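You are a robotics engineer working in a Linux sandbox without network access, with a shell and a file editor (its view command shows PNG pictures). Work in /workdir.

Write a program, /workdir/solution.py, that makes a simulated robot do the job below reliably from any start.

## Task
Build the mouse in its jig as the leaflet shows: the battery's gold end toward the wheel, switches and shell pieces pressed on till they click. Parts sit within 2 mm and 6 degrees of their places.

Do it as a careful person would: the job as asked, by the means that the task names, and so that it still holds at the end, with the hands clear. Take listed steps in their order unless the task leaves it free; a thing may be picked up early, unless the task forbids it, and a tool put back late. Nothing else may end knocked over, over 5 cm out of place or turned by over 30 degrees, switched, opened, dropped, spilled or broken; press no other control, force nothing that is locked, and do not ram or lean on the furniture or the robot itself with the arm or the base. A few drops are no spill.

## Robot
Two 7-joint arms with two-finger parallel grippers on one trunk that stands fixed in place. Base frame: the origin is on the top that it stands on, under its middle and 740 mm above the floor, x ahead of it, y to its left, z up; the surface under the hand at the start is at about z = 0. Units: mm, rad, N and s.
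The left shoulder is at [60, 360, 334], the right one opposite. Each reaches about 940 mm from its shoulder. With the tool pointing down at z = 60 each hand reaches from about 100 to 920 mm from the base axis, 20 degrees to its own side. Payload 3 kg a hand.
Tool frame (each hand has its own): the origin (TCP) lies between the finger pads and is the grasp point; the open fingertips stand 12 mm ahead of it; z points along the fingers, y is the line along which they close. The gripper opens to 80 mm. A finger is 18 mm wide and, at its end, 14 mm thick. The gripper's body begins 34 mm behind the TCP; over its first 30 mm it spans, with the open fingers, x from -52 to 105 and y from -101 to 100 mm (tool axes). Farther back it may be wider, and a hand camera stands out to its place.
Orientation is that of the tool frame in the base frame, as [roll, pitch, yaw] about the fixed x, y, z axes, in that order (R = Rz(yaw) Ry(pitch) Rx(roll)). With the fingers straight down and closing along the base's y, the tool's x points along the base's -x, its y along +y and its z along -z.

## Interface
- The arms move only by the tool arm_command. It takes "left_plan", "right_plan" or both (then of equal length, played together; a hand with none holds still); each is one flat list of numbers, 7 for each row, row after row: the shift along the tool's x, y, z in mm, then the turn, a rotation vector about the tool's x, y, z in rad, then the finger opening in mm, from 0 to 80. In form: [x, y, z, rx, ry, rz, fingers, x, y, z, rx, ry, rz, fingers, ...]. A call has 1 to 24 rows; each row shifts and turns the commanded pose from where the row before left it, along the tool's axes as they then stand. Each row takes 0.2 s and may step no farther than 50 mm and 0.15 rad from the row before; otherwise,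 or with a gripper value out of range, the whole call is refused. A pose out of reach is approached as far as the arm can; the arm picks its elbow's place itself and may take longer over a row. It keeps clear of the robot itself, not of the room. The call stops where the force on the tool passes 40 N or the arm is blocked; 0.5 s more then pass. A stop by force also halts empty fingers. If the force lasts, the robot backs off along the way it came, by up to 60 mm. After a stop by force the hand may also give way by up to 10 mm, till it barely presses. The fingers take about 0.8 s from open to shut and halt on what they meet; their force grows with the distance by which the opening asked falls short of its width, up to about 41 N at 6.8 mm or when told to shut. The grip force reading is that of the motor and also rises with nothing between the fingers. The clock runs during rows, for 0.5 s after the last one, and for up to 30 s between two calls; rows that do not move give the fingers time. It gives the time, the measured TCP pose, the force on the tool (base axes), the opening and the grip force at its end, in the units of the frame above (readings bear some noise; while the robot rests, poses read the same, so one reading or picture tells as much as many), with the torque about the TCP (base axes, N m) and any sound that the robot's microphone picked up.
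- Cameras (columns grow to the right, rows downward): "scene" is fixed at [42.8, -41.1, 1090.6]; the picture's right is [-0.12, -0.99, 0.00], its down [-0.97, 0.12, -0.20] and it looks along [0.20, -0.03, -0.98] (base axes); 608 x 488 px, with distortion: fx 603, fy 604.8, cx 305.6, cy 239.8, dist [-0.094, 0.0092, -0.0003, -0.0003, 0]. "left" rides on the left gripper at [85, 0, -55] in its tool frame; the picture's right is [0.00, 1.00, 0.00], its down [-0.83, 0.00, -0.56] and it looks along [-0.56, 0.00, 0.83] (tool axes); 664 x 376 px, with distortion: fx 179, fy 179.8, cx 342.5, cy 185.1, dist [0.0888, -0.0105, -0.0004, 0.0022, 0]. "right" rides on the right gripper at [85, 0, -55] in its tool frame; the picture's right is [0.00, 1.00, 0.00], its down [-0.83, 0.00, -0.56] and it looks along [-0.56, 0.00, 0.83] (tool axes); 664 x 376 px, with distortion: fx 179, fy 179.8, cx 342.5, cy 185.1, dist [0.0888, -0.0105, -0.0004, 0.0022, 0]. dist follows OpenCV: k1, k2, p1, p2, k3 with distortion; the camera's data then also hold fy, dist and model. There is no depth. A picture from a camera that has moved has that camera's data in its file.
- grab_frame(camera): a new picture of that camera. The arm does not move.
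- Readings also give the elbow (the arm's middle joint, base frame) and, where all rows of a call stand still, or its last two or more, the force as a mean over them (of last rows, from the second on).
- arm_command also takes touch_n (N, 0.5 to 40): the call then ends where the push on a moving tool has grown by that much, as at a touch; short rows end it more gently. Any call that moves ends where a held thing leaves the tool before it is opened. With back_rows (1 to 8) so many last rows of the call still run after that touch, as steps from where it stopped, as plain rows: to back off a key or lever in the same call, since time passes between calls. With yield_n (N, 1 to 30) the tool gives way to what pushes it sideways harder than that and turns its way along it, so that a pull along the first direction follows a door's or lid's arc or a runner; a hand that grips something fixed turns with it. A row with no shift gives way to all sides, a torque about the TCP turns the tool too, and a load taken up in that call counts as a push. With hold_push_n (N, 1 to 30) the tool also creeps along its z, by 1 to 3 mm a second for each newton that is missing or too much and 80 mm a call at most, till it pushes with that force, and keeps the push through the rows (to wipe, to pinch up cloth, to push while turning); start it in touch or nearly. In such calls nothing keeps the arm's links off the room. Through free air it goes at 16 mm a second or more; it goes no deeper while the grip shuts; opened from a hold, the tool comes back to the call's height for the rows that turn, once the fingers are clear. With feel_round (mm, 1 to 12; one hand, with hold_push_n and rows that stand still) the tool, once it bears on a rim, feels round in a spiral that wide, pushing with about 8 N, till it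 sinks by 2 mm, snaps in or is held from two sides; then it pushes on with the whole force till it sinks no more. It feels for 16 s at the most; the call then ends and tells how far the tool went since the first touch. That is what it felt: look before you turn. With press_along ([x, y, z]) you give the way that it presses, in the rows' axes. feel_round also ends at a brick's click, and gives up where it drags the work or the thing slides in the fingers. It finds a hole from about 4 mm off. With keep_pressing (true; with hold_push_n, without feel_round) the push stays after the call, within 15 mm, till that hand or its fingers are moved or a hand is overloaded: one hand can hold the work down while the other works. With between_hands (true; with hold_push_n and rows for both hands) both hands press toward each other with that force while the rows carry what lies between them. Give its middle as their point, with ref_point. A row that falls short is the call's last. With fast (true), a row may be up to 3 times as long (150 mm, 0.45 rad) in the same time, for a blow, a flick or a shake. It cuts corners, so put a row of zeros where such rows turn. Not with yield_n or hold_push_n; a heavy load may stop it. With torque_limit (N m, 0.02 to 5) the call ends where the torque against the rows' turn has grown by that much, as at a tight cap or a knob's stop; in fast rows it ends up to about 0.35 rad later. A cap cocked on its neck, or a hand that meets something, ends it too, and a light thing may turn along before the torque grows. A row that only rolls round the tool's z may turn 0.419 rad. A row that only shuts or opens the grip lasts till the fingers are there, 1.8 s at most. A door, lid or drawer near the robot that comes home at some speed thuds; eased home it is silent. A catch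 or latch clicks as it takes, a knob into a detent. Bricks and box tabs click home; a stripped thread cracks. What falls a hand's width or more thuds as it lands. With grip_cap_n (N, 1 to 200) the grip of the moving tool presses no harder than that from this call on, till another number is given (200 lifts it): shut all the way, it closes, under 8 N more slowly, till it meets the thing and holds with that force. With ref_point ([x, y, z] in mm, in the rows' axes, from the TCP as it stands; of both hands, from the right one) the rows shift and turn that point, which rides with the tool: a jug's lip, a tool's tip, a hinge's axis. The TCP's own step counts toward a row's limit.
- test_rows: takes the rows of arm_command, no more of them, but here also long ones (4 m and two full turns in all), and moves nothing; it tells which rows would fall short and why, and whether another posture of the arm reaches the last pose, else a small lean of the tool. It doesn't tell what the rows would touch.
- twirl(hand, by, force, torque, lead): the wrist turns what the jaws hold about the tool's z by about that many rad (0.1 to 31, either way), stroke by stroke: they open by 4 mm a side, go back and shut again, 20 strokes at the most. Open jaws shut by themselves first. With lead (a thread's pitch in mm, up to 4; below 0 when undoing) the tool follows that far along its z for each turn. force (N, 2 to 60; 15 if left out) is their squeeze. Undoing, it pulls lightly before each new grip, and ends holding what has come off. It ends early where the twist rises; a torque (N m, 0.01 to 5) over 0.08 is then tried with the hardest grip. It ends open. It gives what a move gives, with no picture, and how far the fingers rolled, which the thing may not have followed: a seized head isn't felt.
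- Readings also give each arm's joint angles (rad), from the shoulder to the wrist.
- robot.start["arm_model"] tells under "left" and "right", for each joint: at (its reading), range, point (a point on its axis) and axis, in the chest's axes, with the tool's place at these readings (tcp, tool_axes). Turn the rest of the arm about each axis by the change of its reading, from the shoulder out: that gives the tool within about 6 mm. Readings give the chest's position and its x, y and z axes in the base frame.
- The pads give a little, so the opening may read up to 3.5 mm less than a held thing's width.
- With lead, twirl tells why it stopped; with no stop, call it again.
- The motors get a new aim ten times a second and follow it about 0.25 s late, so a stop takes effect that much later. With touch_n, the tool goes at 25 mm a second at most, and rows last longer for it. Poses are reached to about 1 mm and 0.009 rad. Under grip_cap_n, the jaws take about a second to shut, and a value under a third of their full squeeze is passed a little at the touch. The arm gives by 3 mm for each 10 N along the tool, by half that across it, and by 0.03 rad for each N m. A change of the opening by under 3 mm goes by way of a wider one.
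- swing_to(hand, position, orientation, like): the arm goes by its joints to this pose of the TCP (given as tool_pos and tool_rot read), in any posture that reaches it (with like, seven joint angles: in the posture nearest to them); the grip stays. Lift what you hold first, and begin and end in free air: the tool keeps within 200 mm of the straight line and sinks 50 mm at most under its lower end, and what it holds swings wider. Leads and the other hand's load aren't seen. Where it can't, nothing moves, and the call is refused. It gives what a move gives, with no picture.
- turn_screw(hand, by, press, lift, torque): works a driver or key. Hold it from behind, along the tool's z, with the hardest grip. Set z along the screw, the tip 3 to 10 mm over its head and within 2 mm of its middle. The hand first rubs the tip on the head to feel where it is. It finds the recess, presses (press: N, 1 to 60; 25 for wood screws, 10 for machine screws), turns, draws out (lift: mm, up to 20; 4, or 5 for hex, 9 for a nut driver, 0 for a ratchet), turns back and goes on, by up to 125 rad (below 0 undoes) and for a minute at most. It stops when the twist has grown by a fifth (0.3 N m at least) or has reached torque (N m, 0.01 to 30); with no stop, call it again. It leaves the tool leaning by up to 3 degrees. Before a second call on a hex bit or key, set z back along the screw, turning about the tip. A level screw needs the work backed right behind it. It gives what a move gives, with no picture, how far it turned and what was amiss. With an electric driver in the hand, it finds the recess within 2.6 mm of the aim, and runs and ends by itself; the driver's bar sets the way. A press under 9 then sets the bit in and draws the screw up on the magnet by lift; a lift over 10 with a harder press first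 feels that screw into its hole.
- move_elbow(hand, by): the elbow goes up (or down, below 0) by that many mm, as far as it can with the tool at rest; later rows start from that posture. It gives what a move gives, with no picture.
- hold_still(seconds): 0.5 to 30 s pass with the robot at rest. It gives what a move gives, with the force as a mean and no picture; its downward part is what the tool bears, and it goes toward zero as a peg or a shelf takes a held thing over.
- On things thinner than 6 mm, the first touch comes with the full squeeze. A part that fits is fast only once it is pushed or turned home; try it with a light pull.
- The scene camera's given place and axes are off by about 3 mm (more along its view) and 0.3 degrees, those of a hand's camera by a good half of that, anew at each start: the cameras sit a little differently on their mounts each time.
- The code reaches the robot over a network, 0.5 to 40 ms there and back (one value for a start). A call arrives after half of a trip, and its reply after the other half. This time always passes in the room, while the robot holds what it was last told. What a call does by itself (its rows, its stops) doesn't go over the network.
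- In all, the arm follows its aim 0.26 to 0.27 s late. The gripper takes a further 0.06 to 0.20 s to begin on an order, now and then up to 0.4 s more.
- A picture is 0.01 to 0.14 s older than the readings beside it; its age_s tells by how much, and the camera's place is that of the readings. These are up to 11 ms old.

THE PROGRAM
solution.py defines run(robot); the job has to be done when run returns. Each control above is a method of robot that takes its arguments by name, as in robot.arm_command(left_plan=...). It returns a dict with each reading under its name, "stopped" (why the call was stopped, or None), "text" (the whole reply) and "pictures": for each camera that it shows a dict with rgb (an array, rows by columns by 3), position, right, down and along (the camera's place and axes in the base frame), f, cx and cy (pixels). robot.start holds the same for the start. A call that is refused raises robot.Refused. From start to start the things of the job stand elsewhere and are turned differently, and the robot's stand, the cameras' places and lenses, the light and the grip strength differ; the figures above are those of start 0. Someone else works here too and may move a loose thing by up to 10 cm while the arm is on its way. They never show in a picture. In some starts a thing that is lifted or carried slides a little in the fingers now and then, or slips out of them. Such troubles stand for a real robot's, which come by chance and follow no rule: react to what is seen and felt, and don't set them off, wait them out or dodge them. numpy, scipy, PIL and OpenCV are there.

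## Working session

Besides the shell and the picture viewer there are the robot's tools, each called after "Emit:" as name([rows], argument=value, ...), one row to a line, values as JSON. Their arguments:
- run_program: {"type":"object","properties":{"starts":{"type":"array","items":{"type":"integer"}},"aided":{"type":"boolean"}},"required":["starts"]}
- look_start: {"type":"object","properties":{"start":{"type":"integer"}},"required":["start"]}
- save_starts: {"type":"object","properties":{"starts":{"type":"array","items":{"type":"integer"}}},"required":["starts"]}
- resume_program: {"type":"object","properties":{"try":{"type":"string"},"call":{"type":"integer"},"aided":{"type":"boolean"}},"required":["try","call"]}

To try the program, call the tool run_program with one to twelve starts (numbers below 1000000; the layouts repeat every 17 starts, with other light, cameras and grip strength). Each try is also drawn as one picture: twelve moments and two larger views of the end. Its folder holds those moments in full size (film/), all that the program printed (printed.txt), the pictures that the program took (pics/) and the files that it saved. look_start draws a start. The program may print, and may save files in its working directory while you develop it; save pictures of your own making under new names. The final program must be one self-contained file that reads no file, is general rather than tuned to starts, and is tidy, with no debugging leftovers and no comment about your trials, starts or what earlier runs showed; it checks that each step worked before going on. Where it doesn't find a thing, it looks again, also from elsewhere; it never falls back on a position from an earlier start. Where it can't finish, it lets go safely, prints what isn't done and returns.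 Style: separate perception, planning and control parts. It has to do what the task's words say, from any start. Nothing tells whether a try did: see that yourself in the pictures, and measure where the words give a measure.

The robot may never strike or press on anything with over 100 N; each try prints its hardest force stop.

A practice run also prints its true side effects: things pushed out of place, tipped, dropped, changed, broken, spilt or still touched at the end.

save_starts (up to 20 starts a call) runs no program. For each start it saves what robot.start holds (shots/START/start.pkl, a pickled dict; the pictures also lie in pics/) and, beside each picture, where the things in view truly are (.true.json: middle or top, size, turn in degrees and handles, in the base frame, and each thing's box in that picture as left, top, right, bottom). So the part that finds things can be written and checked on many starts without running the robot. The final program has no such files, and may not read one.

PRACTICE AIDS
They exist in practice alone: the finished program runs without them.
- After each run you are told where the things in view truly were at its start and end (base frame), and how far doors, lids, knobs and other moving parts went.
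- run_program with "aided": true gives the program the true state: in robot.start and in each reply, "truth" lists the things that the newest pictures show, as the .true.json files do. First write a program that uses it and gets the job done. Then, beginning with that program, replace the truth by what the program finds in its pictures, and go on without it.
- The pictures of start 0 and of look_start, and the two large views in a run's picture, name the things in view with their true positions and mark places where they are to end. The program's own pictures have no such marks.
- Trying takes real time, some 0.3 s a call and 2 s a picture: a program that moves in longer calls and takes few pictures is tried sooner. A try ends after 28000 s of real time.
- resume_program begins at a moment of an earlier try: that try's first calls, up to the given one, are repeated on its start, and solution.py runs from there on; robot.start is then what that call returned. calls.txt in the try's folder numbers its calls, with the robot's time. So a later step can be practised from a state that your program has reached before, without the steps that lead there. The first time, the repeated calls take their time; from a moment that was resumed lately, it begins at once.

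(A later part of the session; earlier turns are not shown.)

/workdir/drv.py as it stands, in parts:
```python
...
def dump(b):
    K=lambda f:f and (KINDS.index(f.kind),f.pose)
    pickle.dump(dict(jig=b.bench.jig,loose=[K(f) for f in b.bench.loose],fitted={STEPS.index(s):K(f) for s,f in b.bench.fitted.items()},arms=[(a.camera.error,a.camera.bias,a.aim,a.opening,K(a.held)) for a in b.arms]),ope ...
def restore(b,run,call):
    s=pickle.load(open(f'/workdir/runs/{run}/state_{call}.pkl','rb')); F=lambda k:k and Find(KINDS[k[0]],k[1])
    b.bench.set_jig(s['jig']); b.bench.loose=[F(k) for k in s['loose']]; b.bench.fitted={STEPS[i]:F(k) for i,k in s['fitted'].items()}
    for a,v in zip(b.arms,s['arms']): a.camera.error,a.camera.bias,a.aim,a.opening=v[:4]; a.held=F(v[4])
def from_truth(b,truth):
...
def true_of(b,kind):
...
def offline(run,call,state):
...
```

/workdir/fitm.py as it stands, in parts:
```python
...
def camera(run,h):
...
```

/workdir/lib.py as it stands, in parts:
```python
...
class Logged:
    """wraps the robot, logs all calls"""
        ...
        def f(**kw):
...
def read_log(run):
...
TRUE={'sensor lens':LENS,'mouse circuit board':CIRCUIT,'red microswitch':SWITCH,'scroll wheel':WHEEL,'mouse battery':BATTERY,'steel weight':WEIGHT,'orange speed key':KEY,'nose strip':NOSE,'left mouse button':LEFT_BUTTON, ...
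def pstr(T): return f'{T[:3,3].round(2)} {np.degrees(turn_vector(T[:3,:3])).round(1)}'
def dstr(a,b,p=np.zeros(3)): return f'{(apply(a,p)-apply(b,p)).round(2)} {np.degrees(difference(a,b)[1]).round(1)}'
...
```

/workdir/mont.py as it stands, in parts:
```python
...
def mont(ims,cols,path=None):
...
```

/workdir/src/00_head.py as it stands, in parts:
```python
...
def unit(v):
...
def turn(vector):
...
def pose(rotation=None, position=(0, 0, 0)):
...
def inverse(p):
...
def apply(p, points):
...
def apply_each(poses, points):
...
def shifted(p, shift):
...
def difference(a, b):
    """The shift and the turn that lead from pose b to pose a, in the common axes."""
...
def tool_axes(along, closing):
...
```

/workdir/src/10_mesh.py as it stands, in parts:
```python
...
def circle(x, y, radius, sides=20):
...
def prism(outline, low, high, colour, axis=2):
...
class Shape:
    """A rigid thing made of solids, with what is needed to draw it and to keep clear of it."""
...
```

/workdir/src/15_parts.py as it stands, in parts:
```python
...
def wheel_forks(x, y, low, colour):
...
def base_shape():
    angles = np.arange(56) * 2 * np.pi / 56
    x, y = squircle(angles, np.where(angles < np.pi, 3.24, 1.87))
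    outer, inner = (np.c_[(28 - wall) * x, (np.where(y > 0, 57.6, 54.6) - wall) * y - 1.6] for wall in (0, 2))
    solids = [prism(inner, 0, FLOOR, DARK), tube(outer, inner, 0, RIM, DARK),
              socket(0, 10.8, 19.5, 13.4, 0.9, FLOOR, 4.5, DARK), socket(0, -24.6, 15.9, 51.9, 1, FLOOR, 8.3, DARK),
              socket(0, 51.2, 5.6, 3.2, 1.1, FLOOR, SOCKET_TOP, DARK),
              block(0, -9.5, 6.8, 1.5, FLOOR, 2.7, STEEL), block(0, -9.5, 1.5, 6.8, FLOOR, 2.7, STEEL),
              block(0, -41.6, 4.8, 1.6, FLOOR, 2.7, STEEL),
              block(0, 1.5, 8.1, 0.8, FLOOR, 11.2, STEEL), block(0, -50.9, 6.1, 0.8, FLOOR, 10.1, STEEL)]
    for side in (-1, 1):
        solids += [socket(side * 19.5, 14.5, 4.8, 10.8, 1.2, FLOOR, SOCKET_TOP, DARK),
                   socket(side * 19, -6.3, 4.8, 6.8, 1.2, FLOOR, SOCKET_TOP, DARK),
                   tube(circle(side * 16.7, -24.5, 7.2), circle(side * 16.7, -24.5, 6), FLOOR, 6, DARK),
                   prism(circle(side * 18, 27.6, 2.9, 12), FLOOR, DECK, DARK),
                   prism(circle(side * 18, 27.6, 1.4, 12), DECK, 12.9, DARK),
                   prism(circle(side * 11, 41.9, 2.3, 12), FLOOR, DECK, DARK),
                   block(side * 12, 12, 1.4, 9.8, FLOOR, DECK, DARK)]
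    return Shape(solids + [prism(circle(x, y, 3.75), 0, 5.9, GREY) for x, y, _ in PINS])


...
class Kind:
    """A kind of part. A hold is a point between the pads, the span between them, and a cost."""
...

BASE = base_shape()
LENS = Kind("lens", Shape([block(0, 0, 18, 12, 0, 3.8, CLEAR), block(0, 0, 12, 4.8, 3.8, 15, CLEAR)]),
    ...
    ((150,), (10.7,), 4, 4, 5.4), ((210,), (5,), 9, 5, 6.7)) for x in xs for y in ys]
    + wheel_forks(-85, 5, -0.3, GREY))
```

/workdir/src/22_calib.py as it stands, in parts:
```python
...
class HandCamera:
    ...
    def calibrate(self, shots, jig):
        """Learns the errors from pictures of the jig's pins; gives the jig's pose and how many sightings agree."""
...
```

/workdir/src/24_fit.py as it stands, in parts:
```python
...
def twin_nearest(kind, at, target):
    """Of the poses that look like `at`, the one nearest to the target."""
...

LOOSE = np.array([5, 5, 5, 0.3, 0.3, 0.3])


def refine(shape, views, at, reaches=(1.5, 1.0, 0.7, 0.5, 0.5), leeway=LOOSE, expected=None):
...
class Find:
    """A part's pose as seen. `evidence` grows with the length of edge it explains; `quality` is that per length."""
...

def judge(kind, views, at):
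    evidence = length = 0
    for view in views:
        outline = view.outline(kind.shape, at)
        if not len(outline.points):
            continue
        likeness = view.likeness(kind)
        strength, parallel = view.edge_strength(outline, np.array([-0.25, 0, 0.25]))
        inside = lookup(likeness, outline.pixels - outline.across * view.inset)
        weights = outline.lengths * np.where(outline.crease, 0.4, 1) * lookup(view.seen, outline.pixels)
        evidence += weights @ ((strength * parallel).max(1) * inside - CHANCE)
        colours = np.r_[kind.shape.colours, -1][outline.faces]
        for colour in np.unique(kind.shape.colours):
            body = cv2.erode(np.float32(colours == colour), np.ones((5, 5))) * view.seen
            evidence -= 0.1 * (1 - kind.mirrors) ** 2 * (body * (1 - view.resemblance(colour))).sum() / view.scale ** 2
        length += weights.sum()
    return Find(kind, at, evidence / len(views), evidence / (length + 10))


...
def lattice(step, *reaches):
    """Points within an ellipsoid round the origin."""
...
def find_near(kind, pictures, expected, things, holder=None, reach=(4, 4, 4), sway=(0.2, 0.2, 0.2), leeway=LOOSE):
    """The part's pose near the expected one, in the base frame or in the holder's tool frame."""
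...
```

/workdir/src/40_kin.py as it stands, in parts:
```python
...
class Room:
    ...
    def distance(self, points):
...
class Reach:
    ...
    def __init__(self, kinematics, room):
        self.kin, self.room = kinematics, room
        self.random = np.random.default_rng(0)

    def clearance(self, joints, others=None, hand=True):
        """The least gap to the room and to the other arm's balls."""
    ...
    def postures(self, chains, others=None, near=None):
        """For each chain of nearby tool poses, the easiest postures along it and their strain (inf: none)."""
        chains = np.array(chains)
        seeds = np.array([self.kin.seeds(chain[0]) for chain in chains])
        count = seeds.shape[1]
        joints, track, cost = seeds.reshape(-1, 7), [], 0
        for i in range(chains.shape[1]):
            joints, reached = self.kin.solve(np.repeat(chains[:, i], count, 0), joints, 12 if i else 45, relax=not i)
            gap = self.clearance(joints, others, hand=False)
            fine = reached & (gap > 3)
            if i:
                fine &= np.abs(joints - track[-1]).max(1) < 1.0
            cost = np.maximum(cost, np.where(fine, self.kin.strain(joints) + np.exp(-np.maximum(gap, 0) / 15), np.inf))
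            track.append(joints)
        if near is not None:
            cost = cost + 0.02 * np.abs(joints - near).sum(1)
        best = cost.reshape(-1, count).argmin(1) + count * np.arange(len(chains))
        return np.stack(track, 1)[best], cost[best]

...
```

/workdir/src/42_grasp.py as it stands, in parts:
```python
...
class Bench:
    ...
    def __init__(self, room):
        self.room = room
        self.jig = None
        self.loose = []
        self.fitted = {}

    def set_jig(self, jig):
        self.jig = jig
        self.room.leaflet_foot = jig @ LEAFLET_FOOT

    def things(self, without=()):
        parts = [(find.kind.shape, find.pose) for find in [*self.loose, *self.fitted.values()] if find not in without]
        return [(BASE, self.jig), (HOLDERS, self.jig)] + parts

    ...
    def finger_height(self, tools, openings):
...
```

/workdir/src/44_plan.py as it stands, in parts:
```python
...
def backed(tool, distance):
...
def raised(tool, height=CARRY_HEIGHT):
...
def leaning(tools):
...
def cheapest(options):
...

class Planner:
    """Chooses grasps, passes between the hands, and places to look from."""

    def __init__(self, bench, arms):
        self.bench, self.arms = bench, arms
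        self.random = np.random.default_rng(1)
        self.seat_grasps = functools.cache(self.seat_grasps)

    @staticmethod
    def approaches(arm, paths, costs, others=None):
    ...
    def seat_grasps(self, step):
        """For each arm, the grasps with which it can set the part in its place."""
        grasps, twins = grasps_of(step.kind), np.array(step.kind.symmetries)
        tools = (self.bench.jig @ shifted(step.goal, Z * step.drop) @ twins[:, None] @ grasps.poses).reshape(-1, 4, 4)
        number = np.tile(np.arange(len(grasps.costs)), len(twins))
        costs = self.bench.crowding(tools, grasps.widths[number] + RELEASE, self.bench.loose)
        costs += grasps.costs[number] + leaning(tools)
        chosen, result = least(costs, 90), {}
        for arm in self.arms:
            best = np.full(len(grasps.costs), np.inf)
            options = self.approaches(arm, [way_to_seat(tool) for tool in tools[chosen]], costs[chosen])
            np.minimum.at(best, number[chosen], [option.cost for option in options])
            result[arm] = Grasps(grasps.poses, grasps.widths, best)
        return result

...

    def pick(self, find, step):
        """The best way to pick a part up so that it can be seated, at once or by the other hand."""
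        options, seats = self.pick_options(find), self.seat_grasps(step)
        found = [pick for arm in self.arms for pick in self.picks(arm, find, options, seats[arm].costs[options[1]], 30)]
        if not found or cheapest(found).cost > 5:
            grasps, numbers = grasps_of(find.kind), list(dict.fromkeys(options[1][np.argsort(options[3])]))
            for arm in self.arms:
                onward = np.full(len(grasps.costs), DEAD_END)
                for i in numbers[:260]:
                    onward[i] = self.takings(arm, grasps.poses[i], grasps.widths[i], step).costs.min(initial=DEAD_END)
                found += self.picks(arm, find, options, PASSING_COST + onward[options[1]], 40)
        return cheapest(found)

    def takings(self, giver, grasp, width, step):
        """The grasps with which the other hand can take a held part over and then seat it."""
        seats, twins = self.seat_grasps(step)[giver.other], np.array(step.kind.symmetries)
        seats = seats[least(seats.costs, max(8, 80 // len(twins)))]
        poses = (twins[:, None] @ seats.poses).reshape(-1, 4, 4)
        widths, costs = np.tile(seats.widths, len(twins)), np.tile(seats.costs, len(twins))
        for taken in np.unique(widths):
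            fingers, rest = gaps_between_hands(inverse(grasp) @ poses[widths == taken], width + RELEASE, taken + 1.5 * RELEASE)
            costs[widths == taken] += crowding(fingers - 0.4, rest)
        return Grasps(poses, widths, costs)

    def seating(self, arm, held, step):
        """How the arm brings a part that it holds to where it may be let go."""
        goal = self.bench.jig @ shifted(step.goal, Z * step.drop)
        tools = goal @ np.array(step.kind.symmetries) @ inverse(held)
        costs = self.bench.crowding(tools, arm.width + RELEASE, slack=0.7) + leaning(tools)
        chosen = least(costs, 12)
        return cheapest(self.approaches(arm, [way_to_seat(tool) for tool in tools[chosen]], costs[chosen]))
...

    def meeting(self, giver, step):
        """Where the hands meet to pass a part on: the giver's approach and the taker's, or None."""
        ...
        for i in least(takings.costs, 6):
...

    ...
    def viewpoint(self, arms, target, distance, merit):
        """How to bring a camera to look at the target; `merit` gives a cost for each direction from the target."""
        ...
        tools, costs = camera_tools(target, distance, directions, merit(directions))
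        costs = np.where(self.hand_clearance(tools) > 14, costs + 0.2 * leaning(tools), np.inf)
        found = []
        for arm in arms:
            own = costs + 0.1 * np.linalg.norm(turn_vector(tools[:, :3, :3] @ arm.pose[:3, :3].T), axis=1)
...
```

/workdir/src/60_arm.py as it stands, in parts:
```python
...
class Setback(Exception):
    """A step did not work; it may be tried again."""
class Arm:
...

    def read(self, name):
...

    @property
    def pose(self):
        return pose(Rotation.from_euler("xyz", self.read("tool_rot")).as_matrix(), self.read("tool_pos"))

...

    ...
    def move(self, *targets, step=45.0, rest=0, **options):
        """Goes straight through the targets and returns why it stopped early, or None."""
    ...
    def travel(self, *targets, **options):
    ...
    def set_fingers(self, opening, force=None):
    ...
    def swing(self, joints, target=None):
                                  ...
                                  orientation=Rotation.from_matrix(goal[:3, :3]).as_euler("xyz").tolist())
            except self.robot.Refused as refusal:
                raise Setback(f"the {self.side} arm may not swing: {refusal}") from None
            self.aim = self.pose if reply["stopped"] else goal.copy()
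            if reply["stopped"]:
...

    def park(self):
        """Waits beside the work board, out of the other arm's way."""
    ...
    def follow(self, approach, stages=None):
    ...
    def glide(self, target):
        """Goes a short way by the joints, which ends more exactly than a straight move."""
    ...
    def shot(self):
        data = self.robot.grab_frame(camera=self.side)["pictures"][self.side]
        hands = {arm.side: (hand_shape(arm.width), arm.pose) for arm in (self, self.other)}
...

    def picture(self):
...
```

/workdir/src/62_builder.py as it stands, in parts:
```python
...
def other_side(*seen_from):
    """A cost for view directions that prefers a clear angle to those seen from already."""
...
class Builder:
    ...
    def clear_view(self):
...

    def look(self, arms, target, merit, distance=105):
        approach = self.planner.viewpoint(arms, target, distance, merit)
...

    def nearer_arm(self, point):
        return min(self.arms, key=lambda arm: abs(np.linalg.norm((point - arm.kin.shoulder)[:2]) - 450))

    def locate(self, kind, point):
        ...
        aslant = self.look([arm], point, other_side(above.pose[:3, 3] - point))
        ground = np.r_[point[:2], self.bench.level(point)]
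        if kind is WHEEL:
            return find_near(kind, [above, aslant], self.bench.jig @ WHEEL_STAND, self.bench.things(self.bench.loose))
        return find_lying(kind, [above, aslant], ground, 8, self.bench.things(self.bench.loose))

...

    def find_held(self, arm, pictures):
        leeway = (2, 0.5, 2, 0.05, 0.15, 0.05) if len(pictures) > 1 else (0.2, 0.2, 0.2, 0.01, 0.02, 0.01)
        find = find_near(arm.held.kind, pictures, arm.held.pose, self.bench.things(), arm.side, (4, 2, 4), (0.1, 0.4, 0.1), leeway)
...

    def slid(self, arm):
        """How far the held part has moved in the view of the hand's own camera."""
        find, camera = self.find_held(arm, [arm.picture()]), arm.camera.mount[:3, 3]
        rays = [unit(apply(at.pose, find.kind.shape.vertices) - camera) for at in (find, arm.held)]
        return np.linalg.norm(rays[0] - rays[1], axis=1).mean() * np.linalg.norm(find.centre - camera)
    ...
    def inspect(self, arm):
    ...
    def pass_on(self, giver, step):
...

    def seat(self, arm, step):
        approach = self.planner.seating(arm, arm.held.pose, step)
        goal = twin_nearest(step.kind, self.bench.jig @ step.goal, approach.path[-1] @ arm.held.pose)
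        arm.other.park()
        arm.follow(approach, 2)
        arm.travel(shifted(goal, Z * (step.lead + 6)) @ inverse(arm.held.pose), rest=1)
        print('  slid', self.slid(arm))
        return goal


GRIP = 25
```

Emit:
run_program(starts=[10], aided=true)

```text
start 10: the program crashed; ended at 172 s after 129 calls; force stops 0; side effects: none; picture: runs/014_start10/film.png
truly, at the start (base frame, mm): sensor lens middle [305.0, 186.0, 20.0], turned -19.0 degrees; mouse circuit board middle [363.0, 220.0, 21.0], turned -105.0 degrees; steel weight middle [255.0, -208.0, 19.0], turned -88.0 degrees; steel weight middle [125.0, 1.0, 7.0], turned -61.0 degrees; scroll wheel middle [255.0, 50.0, 26.0], turned -90.0 degrees; mouse battery middle [404.0, -127.0, 19.0], turned 101.0 degrees; red microswitch middle [146.0, 183.0, 17.0], turned -112.0 degrees; red microswitch middle [398.0, 87.0, 17.0], turned -4.0 degrees; nose strip middle [305.0, -324.0, 16.0], turned -23.0 degrees; orange speed key middle [346.0, -62.0, 16.0], turned -131.0 degrees; left mouse button middle [264.0, 263.0, 20.0], turned -131.0 degrees; right mouse button middle [359.0, -200.0, 20.0], turned 59.0 degrees; teal palm cover middle [410.0, -25.0, 28.0], turned -146.0 degrees; mouse leaflet middle [577.0, -55.0, 133.0], turned -89.0 degrees; brown work board middle [300.0, -35.0, 15.0], turned -90.0 degrees; grey mouse base middle [250.0, -35.0, 19.0], turned -90.0 degrees
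truly, at the end (base frame, mm): sensor lens middle [261.0, -35.0, 22.0], turned -89.0 degrees; mouse circuit board middle [275.0, -34.0, 30.0], turned -89.0 degrees; steel weight middle [255.0, -208.0, 19.0], turned -88.0 degrees; steel weight middle [125.0, 1.0, 7.0], turned -61.0 degrees; mouse battery middle [404.0, -127.0, 19.0], turned 101.0 degrees; red microswitch middle [146.0, 183.0, 17.0], turned -112.0 degrees; red microswitch middle [398.0, 87.0, 17.0], turned -4.0 degrees; orange speed key middle [346.0, -62.0, 16.0], turned -131.0 degrees; left mouse button middle [264.0, 263.0, 20.0], turned -131.0 degrees; right mouse button middle [359.0, -200.0, 20.0], turned 59.0 degrees; teal palm cover middle [410.0, -25.0, 28.0], turned -146.0 degrees; grey mouse base middle [249.0, -35.0, 19.0], turned -89.0 degrees; brown work board middle [300.0, -35.0, 15.0], turned -90.0 degrees; mouse leaflet middle [577.0, -55.0, 133.0], turned -89.0 degrees
at pick [ 0.1   0.15 -0.22] [-0.2 -0.1  0.1] open 22.299999999999997 22.9 [-0.8  0.7  0.8]
  width 13.9 expected 14.299999999999999 [ 0.9 -0.6  0.2] 22.2
  held 1 [-0.43  0.49  0.15] [-0.2  1.3  0.2] 159 0.33 13.9
  slid 0.5076170160465173
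  held 2 [-0.07  0.37 -0.22] [-0.4  0.1  0.1] 142 0.39 13.9
  held 1 [0.1 0.1 0.1] [0.  0.7 0. ] 218 0.46 13.9
  slid 0.21044631296738686
  grasp right [ 0.02 34.04 19.57] [-127.1  126.7   -0.3]
  hover 110
   11.5 [-0.28 -0.15 11.32] [ 0.  -0.1 -0.1] [ 0.1 -0.4 -0.3]  
   9.5 [-0.58 -0.55  9.62] [ 0.  -0.1 -0.1] [ 0.3 -0.1  0.9]  
   9.5 [-0.48 -0.55  9.72] [ 0.  -0.1 -0.1] [ 0.8 -0.2  0.2]  
   7.5 [-0.38 -0.05  7.82] [ 0.  -0.1 -0.1] [-0.8 -0.1  1.1]  
   5.0 [-0.68  0.15  5.02] [ 0.  -0.1 -0.1] [ 0.1 -0.3 -0.4]  
   2.5 [-0.18 -0.15  3.02] [ 0.  -0.1 -0.1] [ 1.  -0.2  1.1]  
   0.0 [-0.48  0.21  2.68] [ 0.2 -0.1 -0.1] [-1.3 -1.5  8.4]  
   feel [-1.13 -1.33 -0.33] [-0.2  0.5  0.7] [0.  0.6 1.1] stopped in row 2 (right hand): it sank and bears again, or is held from two sides; the commanded pose is now the measured one 
time: 160.7
left_tool_pos: [400.0, 440.0, 329.9]
left_tool_rot: [-3.14, 0.004, 3.138]
left_contact_force: [0.5, 0.4, -0.4]
left_mean force: [-0.03, 0.04, -0.03]
left_moment: [0.0, -0.01, 0.04]
left_grip_width: 79.9
left_gripper_force: 0.0
left_joint angles: [-0.246, -0.627, 0.012, 2.67, 0.012, 1.096
  placed [-0.89 -1.61 -0.11] [ 1.3 -0.3  0.8] 0.45 [(array([-0.9, 25.1, 18. ]), -89.0, 0)]
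126 switch
Traceback (most recent call last):
  File "solution.py", line 16, in run
    f=b.locate(step.kind,c); b.bench.loose.append(f); print('  found',f.centre-c,round(f.quality,2))
  File "/workdir/src/62_builder.py", line 56, in locate
    above = self.look([arm], point, lambda directions: 4 * (1 - directions[:, 2]))
  File "/workdir/src/62_builder.py", line 47, in look
    approach.arm.follow(approach)
    ~~~~~~~~~~~~~~~~~~~^^^^^^^^^^
  File "/workdir/src/60_arm.py", line 110, in follow
    self.swing(approach.postures[0], approach.path[0])
    ~~~~~~~~~~^^^^^^^^^^^^^^^^^^^^^^^^^^^^^^^^^^^^^^^^
  File "/workdir/src/60_arm.py", line 98, in swing
    raise Setback(f"the {self.side} arm may not swing: {refusal}") from None
lib.Setback: the right arm may not swing: it found no way there; nothing moved
```

```bash
cd /workdir && head -24 runs/014_start10/printed.txt; tail -6 runs/014_start10/calls.txt; python - <<'EOF'
from drv import *
import glob
L=read_log('014_start10')
for n,kw,r,t in L:
    if 'feel_round' in kw: print(r['text'][700:])
print(sum(t for *_,t in L),[(n,round(np.mean([t for m,_,_,t in L if m==n]),2)) for n in('swing_to','arm_command','grab_frame')])
b=offline('014_start10',129,126)
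for a in b.arms: print(a.joints,pstr(a.pose))
A=b.planner.viewpoint([b.arms[1]],np.array([146,183,17.]),105,lambda d:4*(1-d[:,2])); print(A.postures,pstr(A.path[0]),A.cost,b.arms[1].reach.way(b.arms[1].joints,A.postures[0],b.arms[0].balls), b.arms[1].reach.clearance(A.postures,b.arms[0].balls))
print(L[-1][1])
mont([cv2.imread(f) for f in sorted(glob.glob('runs/014_start10/fit/*')) if cv2.imread(f).shape[1]>400],2,'v/a.jpg')
EOF
```

```text
49 [249.98 -34.8   12.  ] [  0.  -0. -90.]
39 [249.91 -34.88  12.  ] [  0.  -0. -90.]
43 lens
  found [-0.26  0.22 -0.76] 0.52
  at pick [0.35 0.31 0.45] [-0.  -0.2  0. ] open 12.8 12.1 [ 0.  -0.3  0. ]
  width 4.0 expected 4.800000000000001 [-0.4 -0.3  2.1] 27.8
  held 1 [ 0.2  -0.11  0.25] [ 0.1 -0.1 -0.1] 6 0.1 4.0
  slid 0.32934959942075287
  held 2 [ 0.51 -0.5  -0.18] [-0.  -0.4 -0.5] 29 0.42 4.0
  held 1 [-0.06  0.19 -0.12] [0.3 0.2 0. ] -5 -0.08 4.0
  slid 0.21474707438569743
  grasp right [ 2.42  0.13 23.06] [-178.2    0.7  -24.3]
  hover 70
   5 [ 0.36 -0.17  5.03] [-0.1 -0.1 -0.1] [ 0.1 -0.6  0. ]  
   3 [ 0.36 -0.13  2.83] [ 0.  -0.1 -0.1] [ 0.6 -1.   0.1]  
   3 [ 0.46 -0.13  2.83] [ 0.  -0.1 -0.1] [ 0.9 -0.5 -0.5]  
   1.0 [ 0.26 -0.13  1.53] [ 0.  -0.1 -0.1] [0.8 0.6 1.7]  
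   0.0 [ 0.26 -0.17  1.33] [-0.1 -0.1 -0.1] [-0.3  0.2  3.1]  
  placed [-0.01 -0.09 -0.24] [-0.7  0.2 -0.6] 0.53 [(array([ 0.1, 11.1, 10. ]), -91.0, 0)]
83 circuit board
  found [-0.62  0.2   0.21] 0.49
  at pick [ 0.1   0.15 -0.22] [-0.2 -0.1  0.1] open 22.299999999999997 22.9 [-0.8  0.7  0.8]
  width 13.9 expected 14.299999999999999 [ 0.9 -0.6  0.2] 22.2
  held 1 [-0.43  0.49  0.15] [-0.2  1.3  0.2] 159 0.33 13.9
123 165.3 s grab_frame
124 167.5 s swing_to
125 169.9 s swing_to
126 169.9 s grab_frame
127 170.1 s grab_frame
128 172.2 s swing_to
 a turn about the tool's z of: [1.92, -5.411]
the right tool went since the first touch: [-1.5, 0.4, -2.8]
chest position: [-0.0, 0.0, 334.1]
chest axes: [[1.0, 0.0, 0.0], [0.0, 1.0, 0.0], [0.0, 0.0, 1.0]]
stopped in row 2 (right hand): it sank and bears again, or is held from two sides; the commanded pose is now the measured one
124.54106831550598 [('swing_to', np.float64(1.12)), ('arm_command', np.float64(1.14)), ('grab_frame', np.float64(0.61))]
[-0.25 -0.63  0.01  2.67  0.01  1.1  -0.24] [399.9 440.  329.9] [  0.3 179.8  -0.1]
[ 1.06  0.31  0.14  2.28  0.41  0.47 -0.72] [252.9 158.1 130.6] [-124.1  126.7   22.3]
[[ 1.36  0.5  -0.01  2.16 -0.27  0.39  1.07]] [186.84 206.67  69.93] [-44.6 166.    3.3] 0.5986843328571396 [array([ 1.36,  0.5 , -0.01,  2.16, -0.27,  0.39,  1.07])] [14.41]
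{'hand': 'right', 'position': [253.46810829860496, 158.17502414153176, 130.18473386444512], 'like': [1.0869012621491554, 0.3071955128152277, 0.10859515643039291, 2.2811790027476873, 0.422076187953682, 0.46751222659850766, -0.7307675383775004], 'orientation': [2.9776310415748335, 0.19030882069759314, -1.6078473279768848]}
```

View /workdir/v/a.jpg

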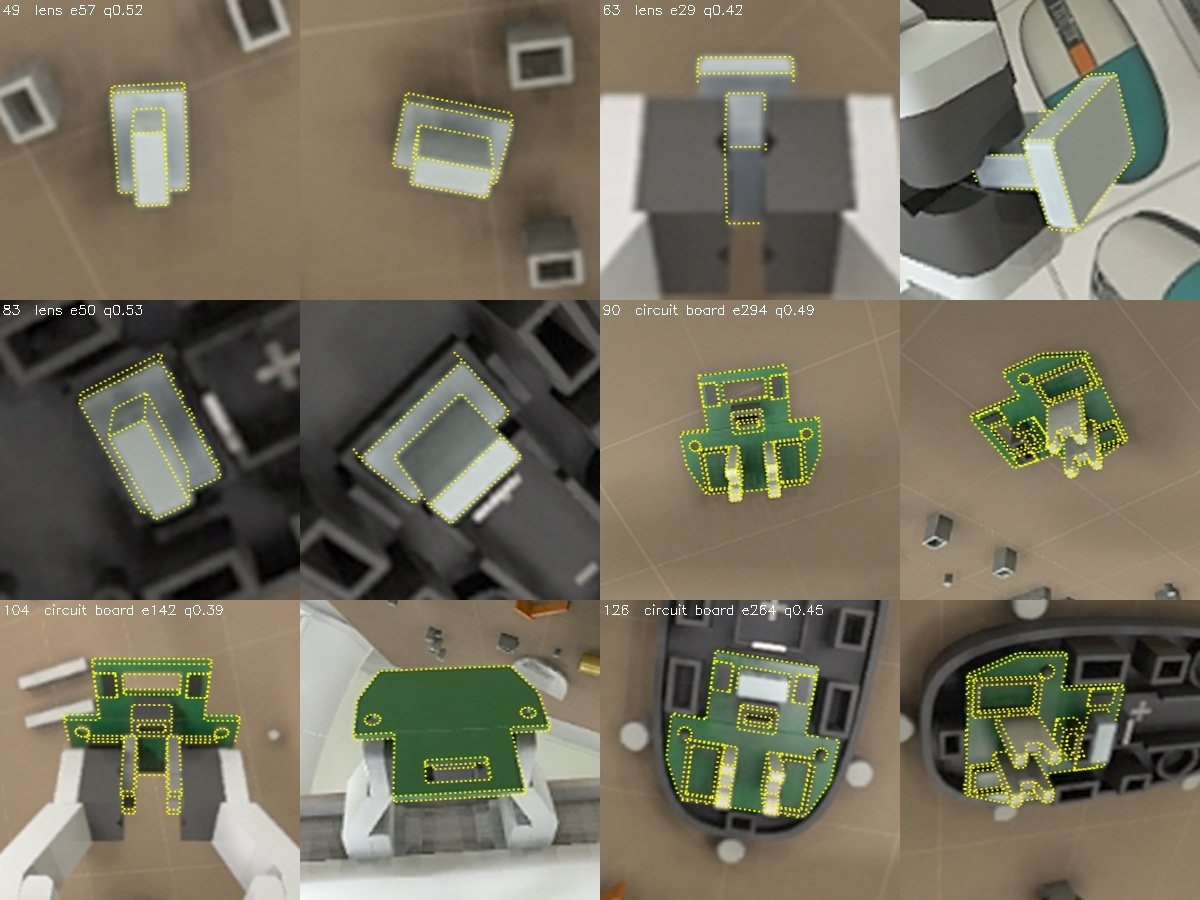

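```bash
cd /workdir && cat > solution.py <<'EOF'
import sys; sys.path.insert(0,'/workdir')
from drv import *
def run(robot):
    robot=Logged(robot); b=Builder(robot); b.clear_view()
    arm=b.arms[1]; T=pose(turn(Z*1.57)@DOWN,(270,-35,70))
    arm.follow(cheapest(b.planner.approaches(arm,[[raised(T),T]],[0])))
    def e(G): return ' '.join('%.1f'%v for v in difference(arm.pose,G)[0])
    def seq(name,f,shifts,rel=True):
        o=[]
        for s in shifts:
            G=shifted(T,np.array(s,float)); f(G); o.append(e(G if rel else T))
        print(name,' | '.join(o))
    seq('glide updown3',arm.glide,[(0,0,3),(0,0,0)]*5)
    seq('glide updown3 +.3',arm.glide,[(.3,.3,3),(.3,.3,0)]*3)
    seq('glide updown8',arm.glide,[(0,0,8),(0,0,0)]*4)
    seq('glide lat abs',arm.glide,[(i*.25,i*.25,0) for i in range(1,9)],False)
    seq('rows updown3',lambda G:arm.move(G,rest=1),[(0,0,3),(0,0,0)]*4)
    seq('rows down',lambda G:arm.move(G,rest=1),[(0,0,-i) for i in range(1,11)])
    seq('rows poke',lambda G:arm.move(shifted(G,Z*5),G,step=1.1,rest=2),[(0,0,0)]*4+[(.5,.5,0)]*3+[(-.5,-.5,0)]*3)
    seq('rows rest',lambda G:arm.move(G,rest=12),[(0,0,4),(0,0,0)]*3)
    def dither(G):
        arm.move(*[shifted(G,np.array([np.cos(a),np.sin(a),np.sin(a)*0])*3*(1-i/20)) for i,a in enumerate(np.arange(21)*np.pi/2)],rest=1)
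    seq('dither',dither,[(0,0,0),(0,0,0),(.5,.5,0),(.5,.5,0),(-.5,0,0),(0,0,-3)])
EOF
```

```text
(no output)
```

Emit:
run_program(starts=[10], aided=true)

```text
start 10: the program ran to its end; ended at 132 s after 78 calls; force stops 0; side effects: none; picture: runs/015_start10/film.png
truly, at the start (base frame, mm): sensor lens middle [305.0, 186.0, 20.0], turned -19.0 degrees; mouse circuit board middle [363.0, 220.0, 21.0], turned -105.0 degrees; steel weight middle [255.0, -208.0, 19.0], turned -88.0 degrees; steel weight middle [125.0, 1.0, 7.0], turned -61.0 degrees; scroll wheel middle [255.0, 50.0, 26.0], turned -90.0 degrees; mouse battery middle [404.0, -127.0, 19.0], turned 101.0 degrees; red microswitch middle [146.0, 183.0, 17.0], turned -112.0 degrees; red microswitch middle [398.0, 87.0, 17.0], turned -4.0 degrees; nose strip middle [305.0, -324.0, 16.0], turned -23.0 degrees; orange speed key middle [346.0, -62.0, 16.0], turned -131.0 degrees; left mouse button middle [264.0, 263.0, 20.0], turned -131.0 degrees; right mouse button middle [359.0, -200.0, 20.0], turned 59.0 degrees; teal palm cover middle [410.0, -25.0, 28.0], turned -146.0 degrees; mouse leaflet middle [577.0, -55.0, 133.0], turned -89.0 degrees; brown work board middle [300.0, -35.0, 15.0], turned -90.0 degrees; grey mouse base middle [250.0, -35.0, 19.0], turned -90.0 degrees
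truly, at the end (base frame, mm): sensor lens middle [305.0, 186.0, 20.0], turned -19.0 degrees; mouse circuit board middle [363.0, 220.0, 21.0], turned -105.0 degrees; steel weight middle [125.0, 1.0, 7.0], turned -61.0 degrees; scroll wheel middle [255.0, 50.0, 26.0], turned -90.0 degrees; mouse battery middle [404.0, -127.0, 19.0], turned 101.0 degrees; red microswitch middle [146.0, 183.0, 17.0], turned -112.0 degrees; red microswitch middle [398.0, 87.0, 17.0], turned -4.0 degrees; orange speed key middle [346.0, -62.0, 16.0], turned -131.0 degrees; left mouse button middle [264.0, 263.0, 20.0], turned -131.0 degrees; teal palm cover middle [410.0, -25.0, 28.0], turned -146.0 degrees; grey mouse base middle [250.0, -35.0, 19.0], turned -90.0 degrees; brown work board middle [300.0, -35.0, 15.0], turned -90.0 degrees; mouse leaflet middle [577.0, -55.0, 133.0], turned -89.0 degrees
glide updown3 -0.3 -0.2 0.1 | -0.2 -0.3 0.4 | -0.2 -0.5 -0.1 | 0.1 -0.1 -0.3 | -0.2 -0.3 0.4 | -0.2 -0.2 -0.1 | -0.1 -0.1 0.4 | 0.0 0.3 -0.2 | 0.0 0.0 -0.5 | 0.1 0.2 0.0
glide updown3 +.3 -0.3 -0.4 0.1 | -0.3 -0.2 0.5 | -0.4 -0.2 -0.1 | -0.2 -0.3 -0.2 | -0.2 -0.3 0.3 | -0.4 -0.3 0.2
glide updown8 -0.2 -0.1 -0.2 | -0.1 0.2 0.6 | -0.2 0.2 0.0 | 0.0 0.1 0.0 | -0.3 -0.2 0.4 | -0.1 0.1 -0.2 | -0.4 0.0 0.1 | -0.5 -0.1 0.4
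glide lat abs 0.0 0.7 0.3 | 0.9 0.5 0.2 | 0.8 0.5 0.1 | 0.8 0.5 0.2 | 1.1 1.6 0.2 | 1.1 1.5 0.2 | 1.1 1.5 0.2 | 2.5 2.2 0.1
rows updown3 -0.5 0.1 0.4 | -0.4 0.2 -0.3 | -0.6 0.1 -0.4 | -0.3 0.3 0.3 | -0.6 0.1 0.1 | -0.5 0.1 0.0 | -0.6 0.0 -0.2 | -0.6 0.3 -0.1
rows down -0.2 0.3 0.5 | -0.2 0.3 0.6 | -0.2 0.4 0.6 | 0.0 0.1 0.6 | -0.2 0.4 0.3 | -0.3 0.3 0.3 | -0.1 0.3 0.3 | -0.2 0.4 0.6 | -0.2 0.1 0.3 | -0.2 0.5 0.3
rows poke 0.0 -0.1 0.2 | 0.0 -0.2 0.7 | -0.1 -0.3 0.3 | -0.1 -0.4 0.4 | 0.6 -0.3 0.4 | -0.2 -0.2 0.9 | -0.3 -0.3 0.4 | 0.3 -0.3 0.0 | -0.1 -0.3 0.1 | -0.2 -0.4 0.0
rows rest -0.2 0.1 0.6 | -0.2 0.2 0.5 | -0.2 0.4 0.5 | -0.4 -0.1 0.2 | -0.1 -0.1 0.2 | -0.2 -0.2 0.5
dither -0.2 -0.4 0.4 | -0.1 0.0 0.4 | -0.5 -0.7 0.6 | 0.2 -0.3 -0.3 | -0.2 -1.0 0.3 | 0.6 -0.1 -0.1
```

```bash
cd /workdir && python - <<'EOF'
def sub(p,*pairs):
    s=open(p).read()
    for a,b in zip(pairs[::2],pairs[1::2]):
        assert a in s,(p,a); s=s.replace(a,b)
    open(p,'w').write(s)
open('ed.py','w').write('''def sub(p,*pairs):
    import glob
    p=p if p.endswith('.py') else glob.glob(f'/workdir/src/{p}*')[0]
    s=open(p).read()
    for a,b in zip(pairs[::2],pairs[1::2]):
        if isinstance(a,tuple):
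            i=s.index(a[0]); j=s.index(a[1],i) if a[1] else len(s); s=s[:i]+b+s[j:]
        else:
            assert a in s,(p,a); s=s.replace(a,b)
    open(p,'w').write(s)
''')
from ed import sub
sub('15',"    return Shape(solids + [prism(circle(x, y, 3.75), 0, 5.9, GREY) for x, y, _ in PINS])","    return Shape(solids)",
"    + wheel_forks(-85, 5, -0.3, GREY))","    + wheel_forks(-85, 5, -0.3, GREY) + [prism(circle(x, y, 3.75), 0, 5.9, GREY) for x, y, _ in PINS])",
"BASE = base_shape()",'BASE = Kind("base", base_shape(), [])',
('''
    @property
    def goal(self):''','\n\nSTEPS'),'')
sub('42','''        self.jig = None
''','''        self.jig = self.base = None
''','''        self.jig = jig
''','''        self.jig = self.base = jig
''',"(BASE, self.jig)","(BASE.shape, self.base)",
'''    def things(self''','''    def goal(self, step, height=0.0):
        """The pose of a part at its place, or above it. What stands on the circuit board follows that board."""
        if step.place[2] > DECK + PLATE - 0.1 and STEPS[1] in self.fitted:
            return shifted(self.fitted[STEPS[1]].pose @ pose(None, step.place - DECK * Z), height * Z)
        return self.base @ pose(None, step.place + height * Z)

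    def things(self''')
sub('44',"self.bench.jig @ shifted(step.goal, Z * step.drop)","self.bench.goal(step, step.drop)",
"costs + 0.2 * leaning(tools), np.inf)\n","costs + 0.2 * leaning(tools), np.inf)\n        costs += np.exp(-(self.bench.room.distance(apply_each(tools, HAND_BALLS[:, :3])) - HAND_BALLS[:, 3]).min(1) / 25)\n")
sub('40','''        self.random = np.random.default_rng(0)
''','''        self.random = np.random.default_rng(0)
        self.refused = []
''','''        if near is not None:
''','''        for refused in self.refused:
            cost = cost + 3 * np.exp(-np.square(np.stack(track) - refused).sum(-1) / 0.5).max(0)
        if near is not None:
''')
sub('60','''            except self.robot.Refused as refusal:
''','''            except self.robot.Refused as refusal:
                self.reach.refused.append(via)
''')
sub('62',("    def look(self","    def nearer_arm"),'''    def look(self, arm, target, merit, distance=105):
        for attempt in range(4):
            approach = self.planner.viewpoint([arm], target, distance + 15 * attempt, merit)
            try:
                if approach:
                    arm.follow(approach)
                    return arm.picture()
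            except Setback as e:
                print('  !!', e, approach.postures)
                continue
        raise Setback("no camera can be brought there")

    def look_twice(self, arm, target, distance=105):
        above = self.look(arm, target, lambda directions: 4 * (1 - directions[:, 2]), distance)
        return [above, self.look(arm, target, other_side(above.pose[:3, 3] - target), distance)]

''',("        above = self.look([arm]","        ground ="),"        pictures = self.look_twice(arm, point)\n","[above, aslant]","pictures",
("    def seat(self","GRIP = 25"),'''    def seat(self, arm, step):
        approach = self.planner.seating(arm, arm.held.pose, step)
        goal = twin_nearest(step.kind, self.bench.goal(step), approach.path[-1] @ arm.held.pose)
        arm.other.park()
        arm.follow(approach, 1)
        arm.travel(shifted(goal, Z * (step.lead + 6)) @ inverse(arm.held.pose), rest=1)
        print('  slid', self.slid(arm))
        return goal

    def insert(self, arm, step, goal):
        """Lowers the part till it touches, again and again round the place, till it sinks into its seat."""
        tool, target = goal @ inverse(arm.held.pose), apply(goal, step.foot)
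        hole, error = Hole(), np.zeros(3)
        for attempt in range(14):
            aim = hole.likeliest() - error
            arm.glide(shifted(tool, aim + Z * (step.lead + 1.5)))
            arm.move(shifted(tool, aim + Z * (step.drop or -1.5)), step=0.7, touch_n=2.5)
            foot = apply(arm.pose @ arm.held.pose, step.foot) - target
            print('   poke', aim @ goal[:3, :3], foot @ self.bench.base[:3, :3], arm.force, arm.sounds)
            if foot[2] < max(step.lead - 2, step.lead / 2):
                return True
            hole.missed(foot)
            error += 0.4 * ((foot - aim) * (1, 1, 0) - error)
        return False

    def check(self, arm, step, goal):
        pictures = self.look_twice(arm, (apply(goal, step.kind.shape.centre) + self.bench.base[:3, 3]) / 2, 110)
        flat = (1, 1, 0.01, 1e-4, 1e-4, 0.03)
        others = self.bench.things()[1:] + [(step.kind.shape, goal)]
        base = find_near(BASE, pictures, self.bench.base, others, reach=(3.5, 3.5, 0), sway=(0, 0, 0), leeway=flat)
        moved = base.pose @ inverse(self.bench.base)
        print('  base', pstr(inverse(self.bench.jig) @ base.pose), round(base.quality, 2))
        self.bench.base = base.pose
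        for find in self.bench.fitted.values():
            find.pose = moved @ find.pose
        find = find_near(step.kind, pictures, moved @ goal, self.bench.things())
        print('  placed', dstr(inverse(base.pose) @ find.pose, inverse(base.pose) @ moved @ goal, step.kind.shape.centre), round(find.quality, 2))
        return find


''')
sub('44','class Planner:','''class Hole:
    """Where a seat may lie round its expected place, given where the part has failed to go in."""

    def __init__(self):
        self.places = lattice(0.1, 2, 2, 0)
        self.belief = (1 + np.square(self.places).sum(1) / 0.5) ** -2.5
        self.overlap = np.exp(-np.square(self.places[:, None] - self.places).sum(-1) / 0.2)

    def likeliest(self):
        return self.places[(self.overlap @ self.belief).argmax()]

    def missed(self, place):
        self.belief *= 1 - 0.9 * np.exp(-np.square(self.places - place)[:, :2].sum(1) / 0.15)


class Planner:''')
sub('drv.py',"dict(jig=b.bench.jig,","dict(jig=b.bench.jig,base=b.bench.base,","b.bench.set_jig(s['jig']);","b.bench.set_jig(s['jig']); b.bench.base=s.get('base',s['jig']);")
EOF
cat > dev_a.py <<'EOF'
import sys; sys.path.insert(0,'/workdir')
from drv import *
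RES=('014_start10',83)
def run(robot):
    robot=Logged(robot); b=Builder(robot)
    if RES: restore(b,*RES); robot.n=RES[1]
    else:
        b.clear_view()
        from_truth(b,robot.grab_frame(camera='scene')['truth'])
        for a in b.arms: print(b.calibrate(a),pstr(b.bench.jig)); a.park()
    for step in STEPS:
        if step in b.bench.fitted: continue
        dump(b); print(robot.n,step.kind.name)
        arm=([a for a in b.arms if a.held] or [None])[0]
        if not arm:
            old=[f for f in b.bench.loose if f.kind is step.kind][0]; b.bench.loose.remove(old)
            c=min([np.array(t['centre']) for t in robot.grab_frame(camera='scene')['truth'] if TRUE.get(t['name']) is step.kind]+[old.centre],key=lambda c:np.linalg.norm(c-old.centre) or 95)
            f=b.locate(step.kind,c); b.bench.loose.append(f); print('  found',f.centre-c,round(f.quality,2))
            arm=b.pick(f,step); b.inspect(arm)
        if not b.planner.seating(arm,arm.held.pose,step): arm=b.pass_on(arm,step); b.inspect(arm)
        goal=b.seat(arm,step); print('  grasp',arm.side,pstr(inverse(arm.held.pose)),'hover',robot.n); dump(b)
        def st(tag): print('  ',tag,dstr(inverse(b.bench.jig)@arm.pose@arm.held.pose,inverse(b.bench.jig)@goal,step.foot),arm.force,arm.sounds or ''); arm.sounds.clear()
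        if not b.insert(arm,step,goal): return
        if step.clicks and not step.drop:
            for k in range(3):
                arm.move(shifted(arm.aim,-8*Z),step=.7,touch_n=5); st('press')
            print([l for l in robot.last['text'].splitlines() if not l.startswith(('left','right','chest','time'))])
            arm.move(shifted(arm.aim,Z*.3))
        arm.set_fingers(arm.width+RELEASE+1); arm.travel(shifted(arm.aim,20*Z),step=10); arm.held=None
        arm.travel(raised(arm.aim))
        b.bench.fitted[step]=b.check(arm,step,goal); print('  true',true_of(b,step.kind))
EOF
cp dev_a.py solution.py
```

```text
(no output)
```

Emit:
resume_program(try="014_start10", call=83, aided=true)

```text
start 10: the program crashed; ended at 192 s after 61 calls; force stops 0; side effects: none; picture: runs/016_start10/film.png
truly, at the start (base frame, mm): sensor lens middle [305.0, 186.0, 20.0], turned -19.0 degrees; mouse circuit board middle [363.0, 220.0, 21.0], turned -105.0 degrees; steel weight middle [255.0, -208.0, 19.0], turned -88.0 degrees; steel weight middle [125.0, 1.0, 7.0], turned -61.0 degrees; scroll wheel middle [255.0, 50.0, 26.0], turned -90.0 degrees; mouse battery middle [404.0, -127.0, 19.0], turned 101.0 degrees; red microswitch middle [146.0, 183.0, 17.0], turned -112.0 degrees; red microswitch middle [398.0, 87.0, 17.0], turned -4.0 degrees; nose strip middle [305.0, -324.0, 16.0], turned -23.0 degrees; orange speed key middle [346.0, -62.0, 16.0], turned -131.0 degrees; left mouse button middle [264.0, 263.0, 20.0], turned -131.0 degrees; right mouse button middle [359.0, -200.0, 20.0], turned 59.0 degrees; teal palm cover middle [410.0, -25.0, 28.0], turned -146.0 degrees; mouse leaflet middle [577.0, -55.0, 133.0], turned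 -89.0 degrees; brown work board middle [300.0, -35.0, 15.0], turned -90.0 degrees; grey mouse base middle [250.0, -35.0, 19.0], turned -90.0 degrees
truly, at the end (base frame, mm): sensor lens middle [261.0, -35.0, 22.0], turned -90.0 degrees; mouse circuit board middle [275.0, -35.0, 30.0], turned -90.0 degrees; steel weight middle [255.0, -208.0, 19.0], turned -88.0 degrees; steel weight middle [125.0, 1.0, 7.0], turned -61.0 degrees; scroll wheel middle [255.0, 50.0, 26.0], turned -90.0 degrees; mouse battery middle [404.0, -127.0, 19.0], turned 101.0 degrees; red microswitch middle [214.0, 201.0, 17.0], turned -112.0 degrees; red microswitch middle [398.0, 87.0, 17.0], turned -4.0 degrees; nose strip middle [305.0, -324.0, 16.0], turned -23.0 degrees; orange speed key middle [346.0, -62.0, 16.0], turned -131.0 degrees; left mouse button middle [264.0, 263.0, 20.0], turned -131.0 degrees; right mouse button middle [359.0, -200.0, 20.0], turned 59.0 degrees; teal palm cover middle [410.0, -25.0, 28.0], turned -146.0 degrees; mouse leaflet middle [577.0, -55.0, 133.0], turned -89.0 degrees; brown work board middle [300.0, -35.0, 15.0], turned -90.0 degrees; grey mouse base middle [249.0, -35.0, 19.0], turned -90.0 degrees
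83 circuit board
  found [-0.54  0.28  0.37] 0.47
  at pick [-0.15  0.2   0.5 ] [-0.1 -0.   0.1] open 22.299999999999997 22.7 [0.9 0.3 0.1]
  width 14.2 expected 14.299999999999999 [-1.   0.2 -0.3] 22.3
  held 1 [-0.41  0.39  0.06] [-0.2  0.9  0.1] 151 0.32 14.2
  slid 0.4296940462407581
  held 2 [-0.2   0.26 -0.07] [-0.6 -0.5  0.1] 143 0.39 14.2
  held 1 [-0.01  0.13 -0.02] [ 0.3  1.4 -0.1] 221 0.46 14.2
  slid 0.1912136366044856
  grasp right [-0.04 33.9  20.15] [-127.4  127.    -1.2] hover 111
   poke [0. 0. 0.] [-0.12 -0.58 -0.08] [-0.5  0.1  1.5] []
  base [-0.41 -0.46 -0.  ] [0. 0. 0.] 0.47
  placed [ 0.06 -0.28 -0.28] [ 1.  -0.  -0.3] 0.48
  true [(array([ 0.1, 25.1, 18. ]), -90.0, 0)]
121 switch
  !! the right arm may not swing: it found no way there; nothing moved [[ 1.36  0.5  -0.01  2.16 -0.27  0.39  1.07]]
  found [ 0.02 -0.03 -0.24] 0.5
  at pick [ 0.29  0.04 -0.3 ] [-0.   0.3  0. ] open 13.9 13.9 [-0.4 -0.2 -0.6]
  width 0.0 expected 5.9 [-0.3  0.1  0.4] 5.0
  held 1 [0. 0. 0.] [0. 0. 0.] 0 0.0 0.0
  slid 0.0
  held 2 [-0.1  -0.06 -0.25] [ 0.1 -0.2 -0.1] -3 -0.17 0.0
Traceback (most recent call last):
  File "solution.py", line 20, in run
    if not b.planner.seating(arm,arm.held.pose,step): arm=b.pass_on(arm,step); b.inspect(arm)
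                                                          ~~~~~~~~~^^^^^^^^^^
  File "/workdir/src/62_builder.py", line 113, in pass_on
    give, take = self.planner.meeting(giver, step)
    ^^^^^^^^^^
TypeError: cannot unpack non-iterable NoneType object
```

```bash
cd /workdir && python - <<'EOF'
from ed import sub
sub('62',("    def pick(self","    def find_held"),'''    def pick(self, find, step):
        approach = self.planner.pick(find, step)
        if approach is None:
            raise Setback("there is no room to grasp it")
        arm, tool = approach.arm, approach.path[-1]
        arm.other.park()
        arm.opening = approach.opening
        arm.follow(approach, 2)
        tool = shifted(tool, Z * max(0.3 - self.bench.finger_height(tool[None], approach.opening)[0], 0))
        picture = arm.picture()
        again = find_near(find.kind, [picture], find.pose, self.bench.things([find]), sway=(0, 0, 0.1), leeway=TIGHT)
        print('  again', round(again.quality, 2), round(drift(again, find, picture.pose), 2), 'cost', round(approach.cost, 1))
        if again.evidence < 0.15 * find.evidence or drift(again, find, picture.pose) > 1.5:
            arm.travel(approach.path[0])
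            raise Setback("it is no longer where it was seen")
        arm.travel(backed(tool, 15), rest=2)
        arm.glide(backed(tool, 12))
        arm.glide(tool)
        arm.set_fingers(0, GRIP)
        print('  at pick', arm.side, dstr(arm.pose, tool), 'width', arm.width, 'of', round(approach.width, 1), arm.force)
        if abs(arm.width - approach.width + 0.7) > 2.5 or arm.width < 0.3:
            arm.set_fingers(approach.opening)
            arm.travel(*approach.path[1::-1], step=20)
            raise Setback("the fingers missed it")
        arm.held = Find(find.kind, inverse(arm.pose) @ find.pose)
        self.bench.loose.remove(find)
        arm.travel(shifted(tool, 20 * Z), raised(tool), step=20)
        return arm

''',("    def slid(self","    def meet"),'''    def slid(self, arm):
        return drift(self.find_held(arm, [arm.picture()]), arm.held, arm.camera.mount)

''',"else (0.2, 0.2, 0.2, 0.01, 0.02, 0.01)","else TIGHT")
sub('24','LOOSE = np.array([5, 5, 5, 0.3, 0.3, 0.3])\n','LOOSE = np.array([5, 5, 5, 0.3, 0.3, 0.3])\nTIGHT = LOOSE / 25\n',
'def judge(','''def drift(a, b, camera):
    """How far apart two finds of one part look to a camera."""
    rays = [unit(apply(find.pose, find.kind.shape.vertices) - camera[:3, 3]) for find in (a, b)]
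    return np.linalg.norm(rays[0] - rays[1], axis=1).mean() * np.linalg.norm(a.centre - camera[:3, 3])


def judge(''')
sub('42','''            return shifted(self.fitted[STEPS[1]].pose @ pose(None, step.place - DECK * Z), height * Z)
        return self.base @ pose(None, step.place + height * Z)''','''            board = self.fitted[STEPS[1]].pose
            frame = pose(tool_axes(Z, board[:3, 1]), (*board[:2, 3], frame[2, 3]))
        return frame @ pose(None, step.place + height * Z)''','''        if step.place[2] > DECK''','''        frame = self.base
        if step.place[2] > DECK''')
sub('dev_a.py',"('014_start10',83)","('016_start10',121)","        if not arm:\n","        for attempt in range(0 if arm else 3):\n","            arm=b.pick(f,step); b.inspect(arm)","            try: arm=b.pick(f,step); b.inspect(arm); break\n            except Setback as e: print('!!',e)")
EOF
cp dev_a.py solution.py; head -3 runs/016_start10/calls.txt; wc -l runs/016_start10/calls.txt
```

```text
1 1.6 s arm_command
2 2.9 s arm_command
3 4.0 s swing_to
143 runs/016_start10/calls.txt
```

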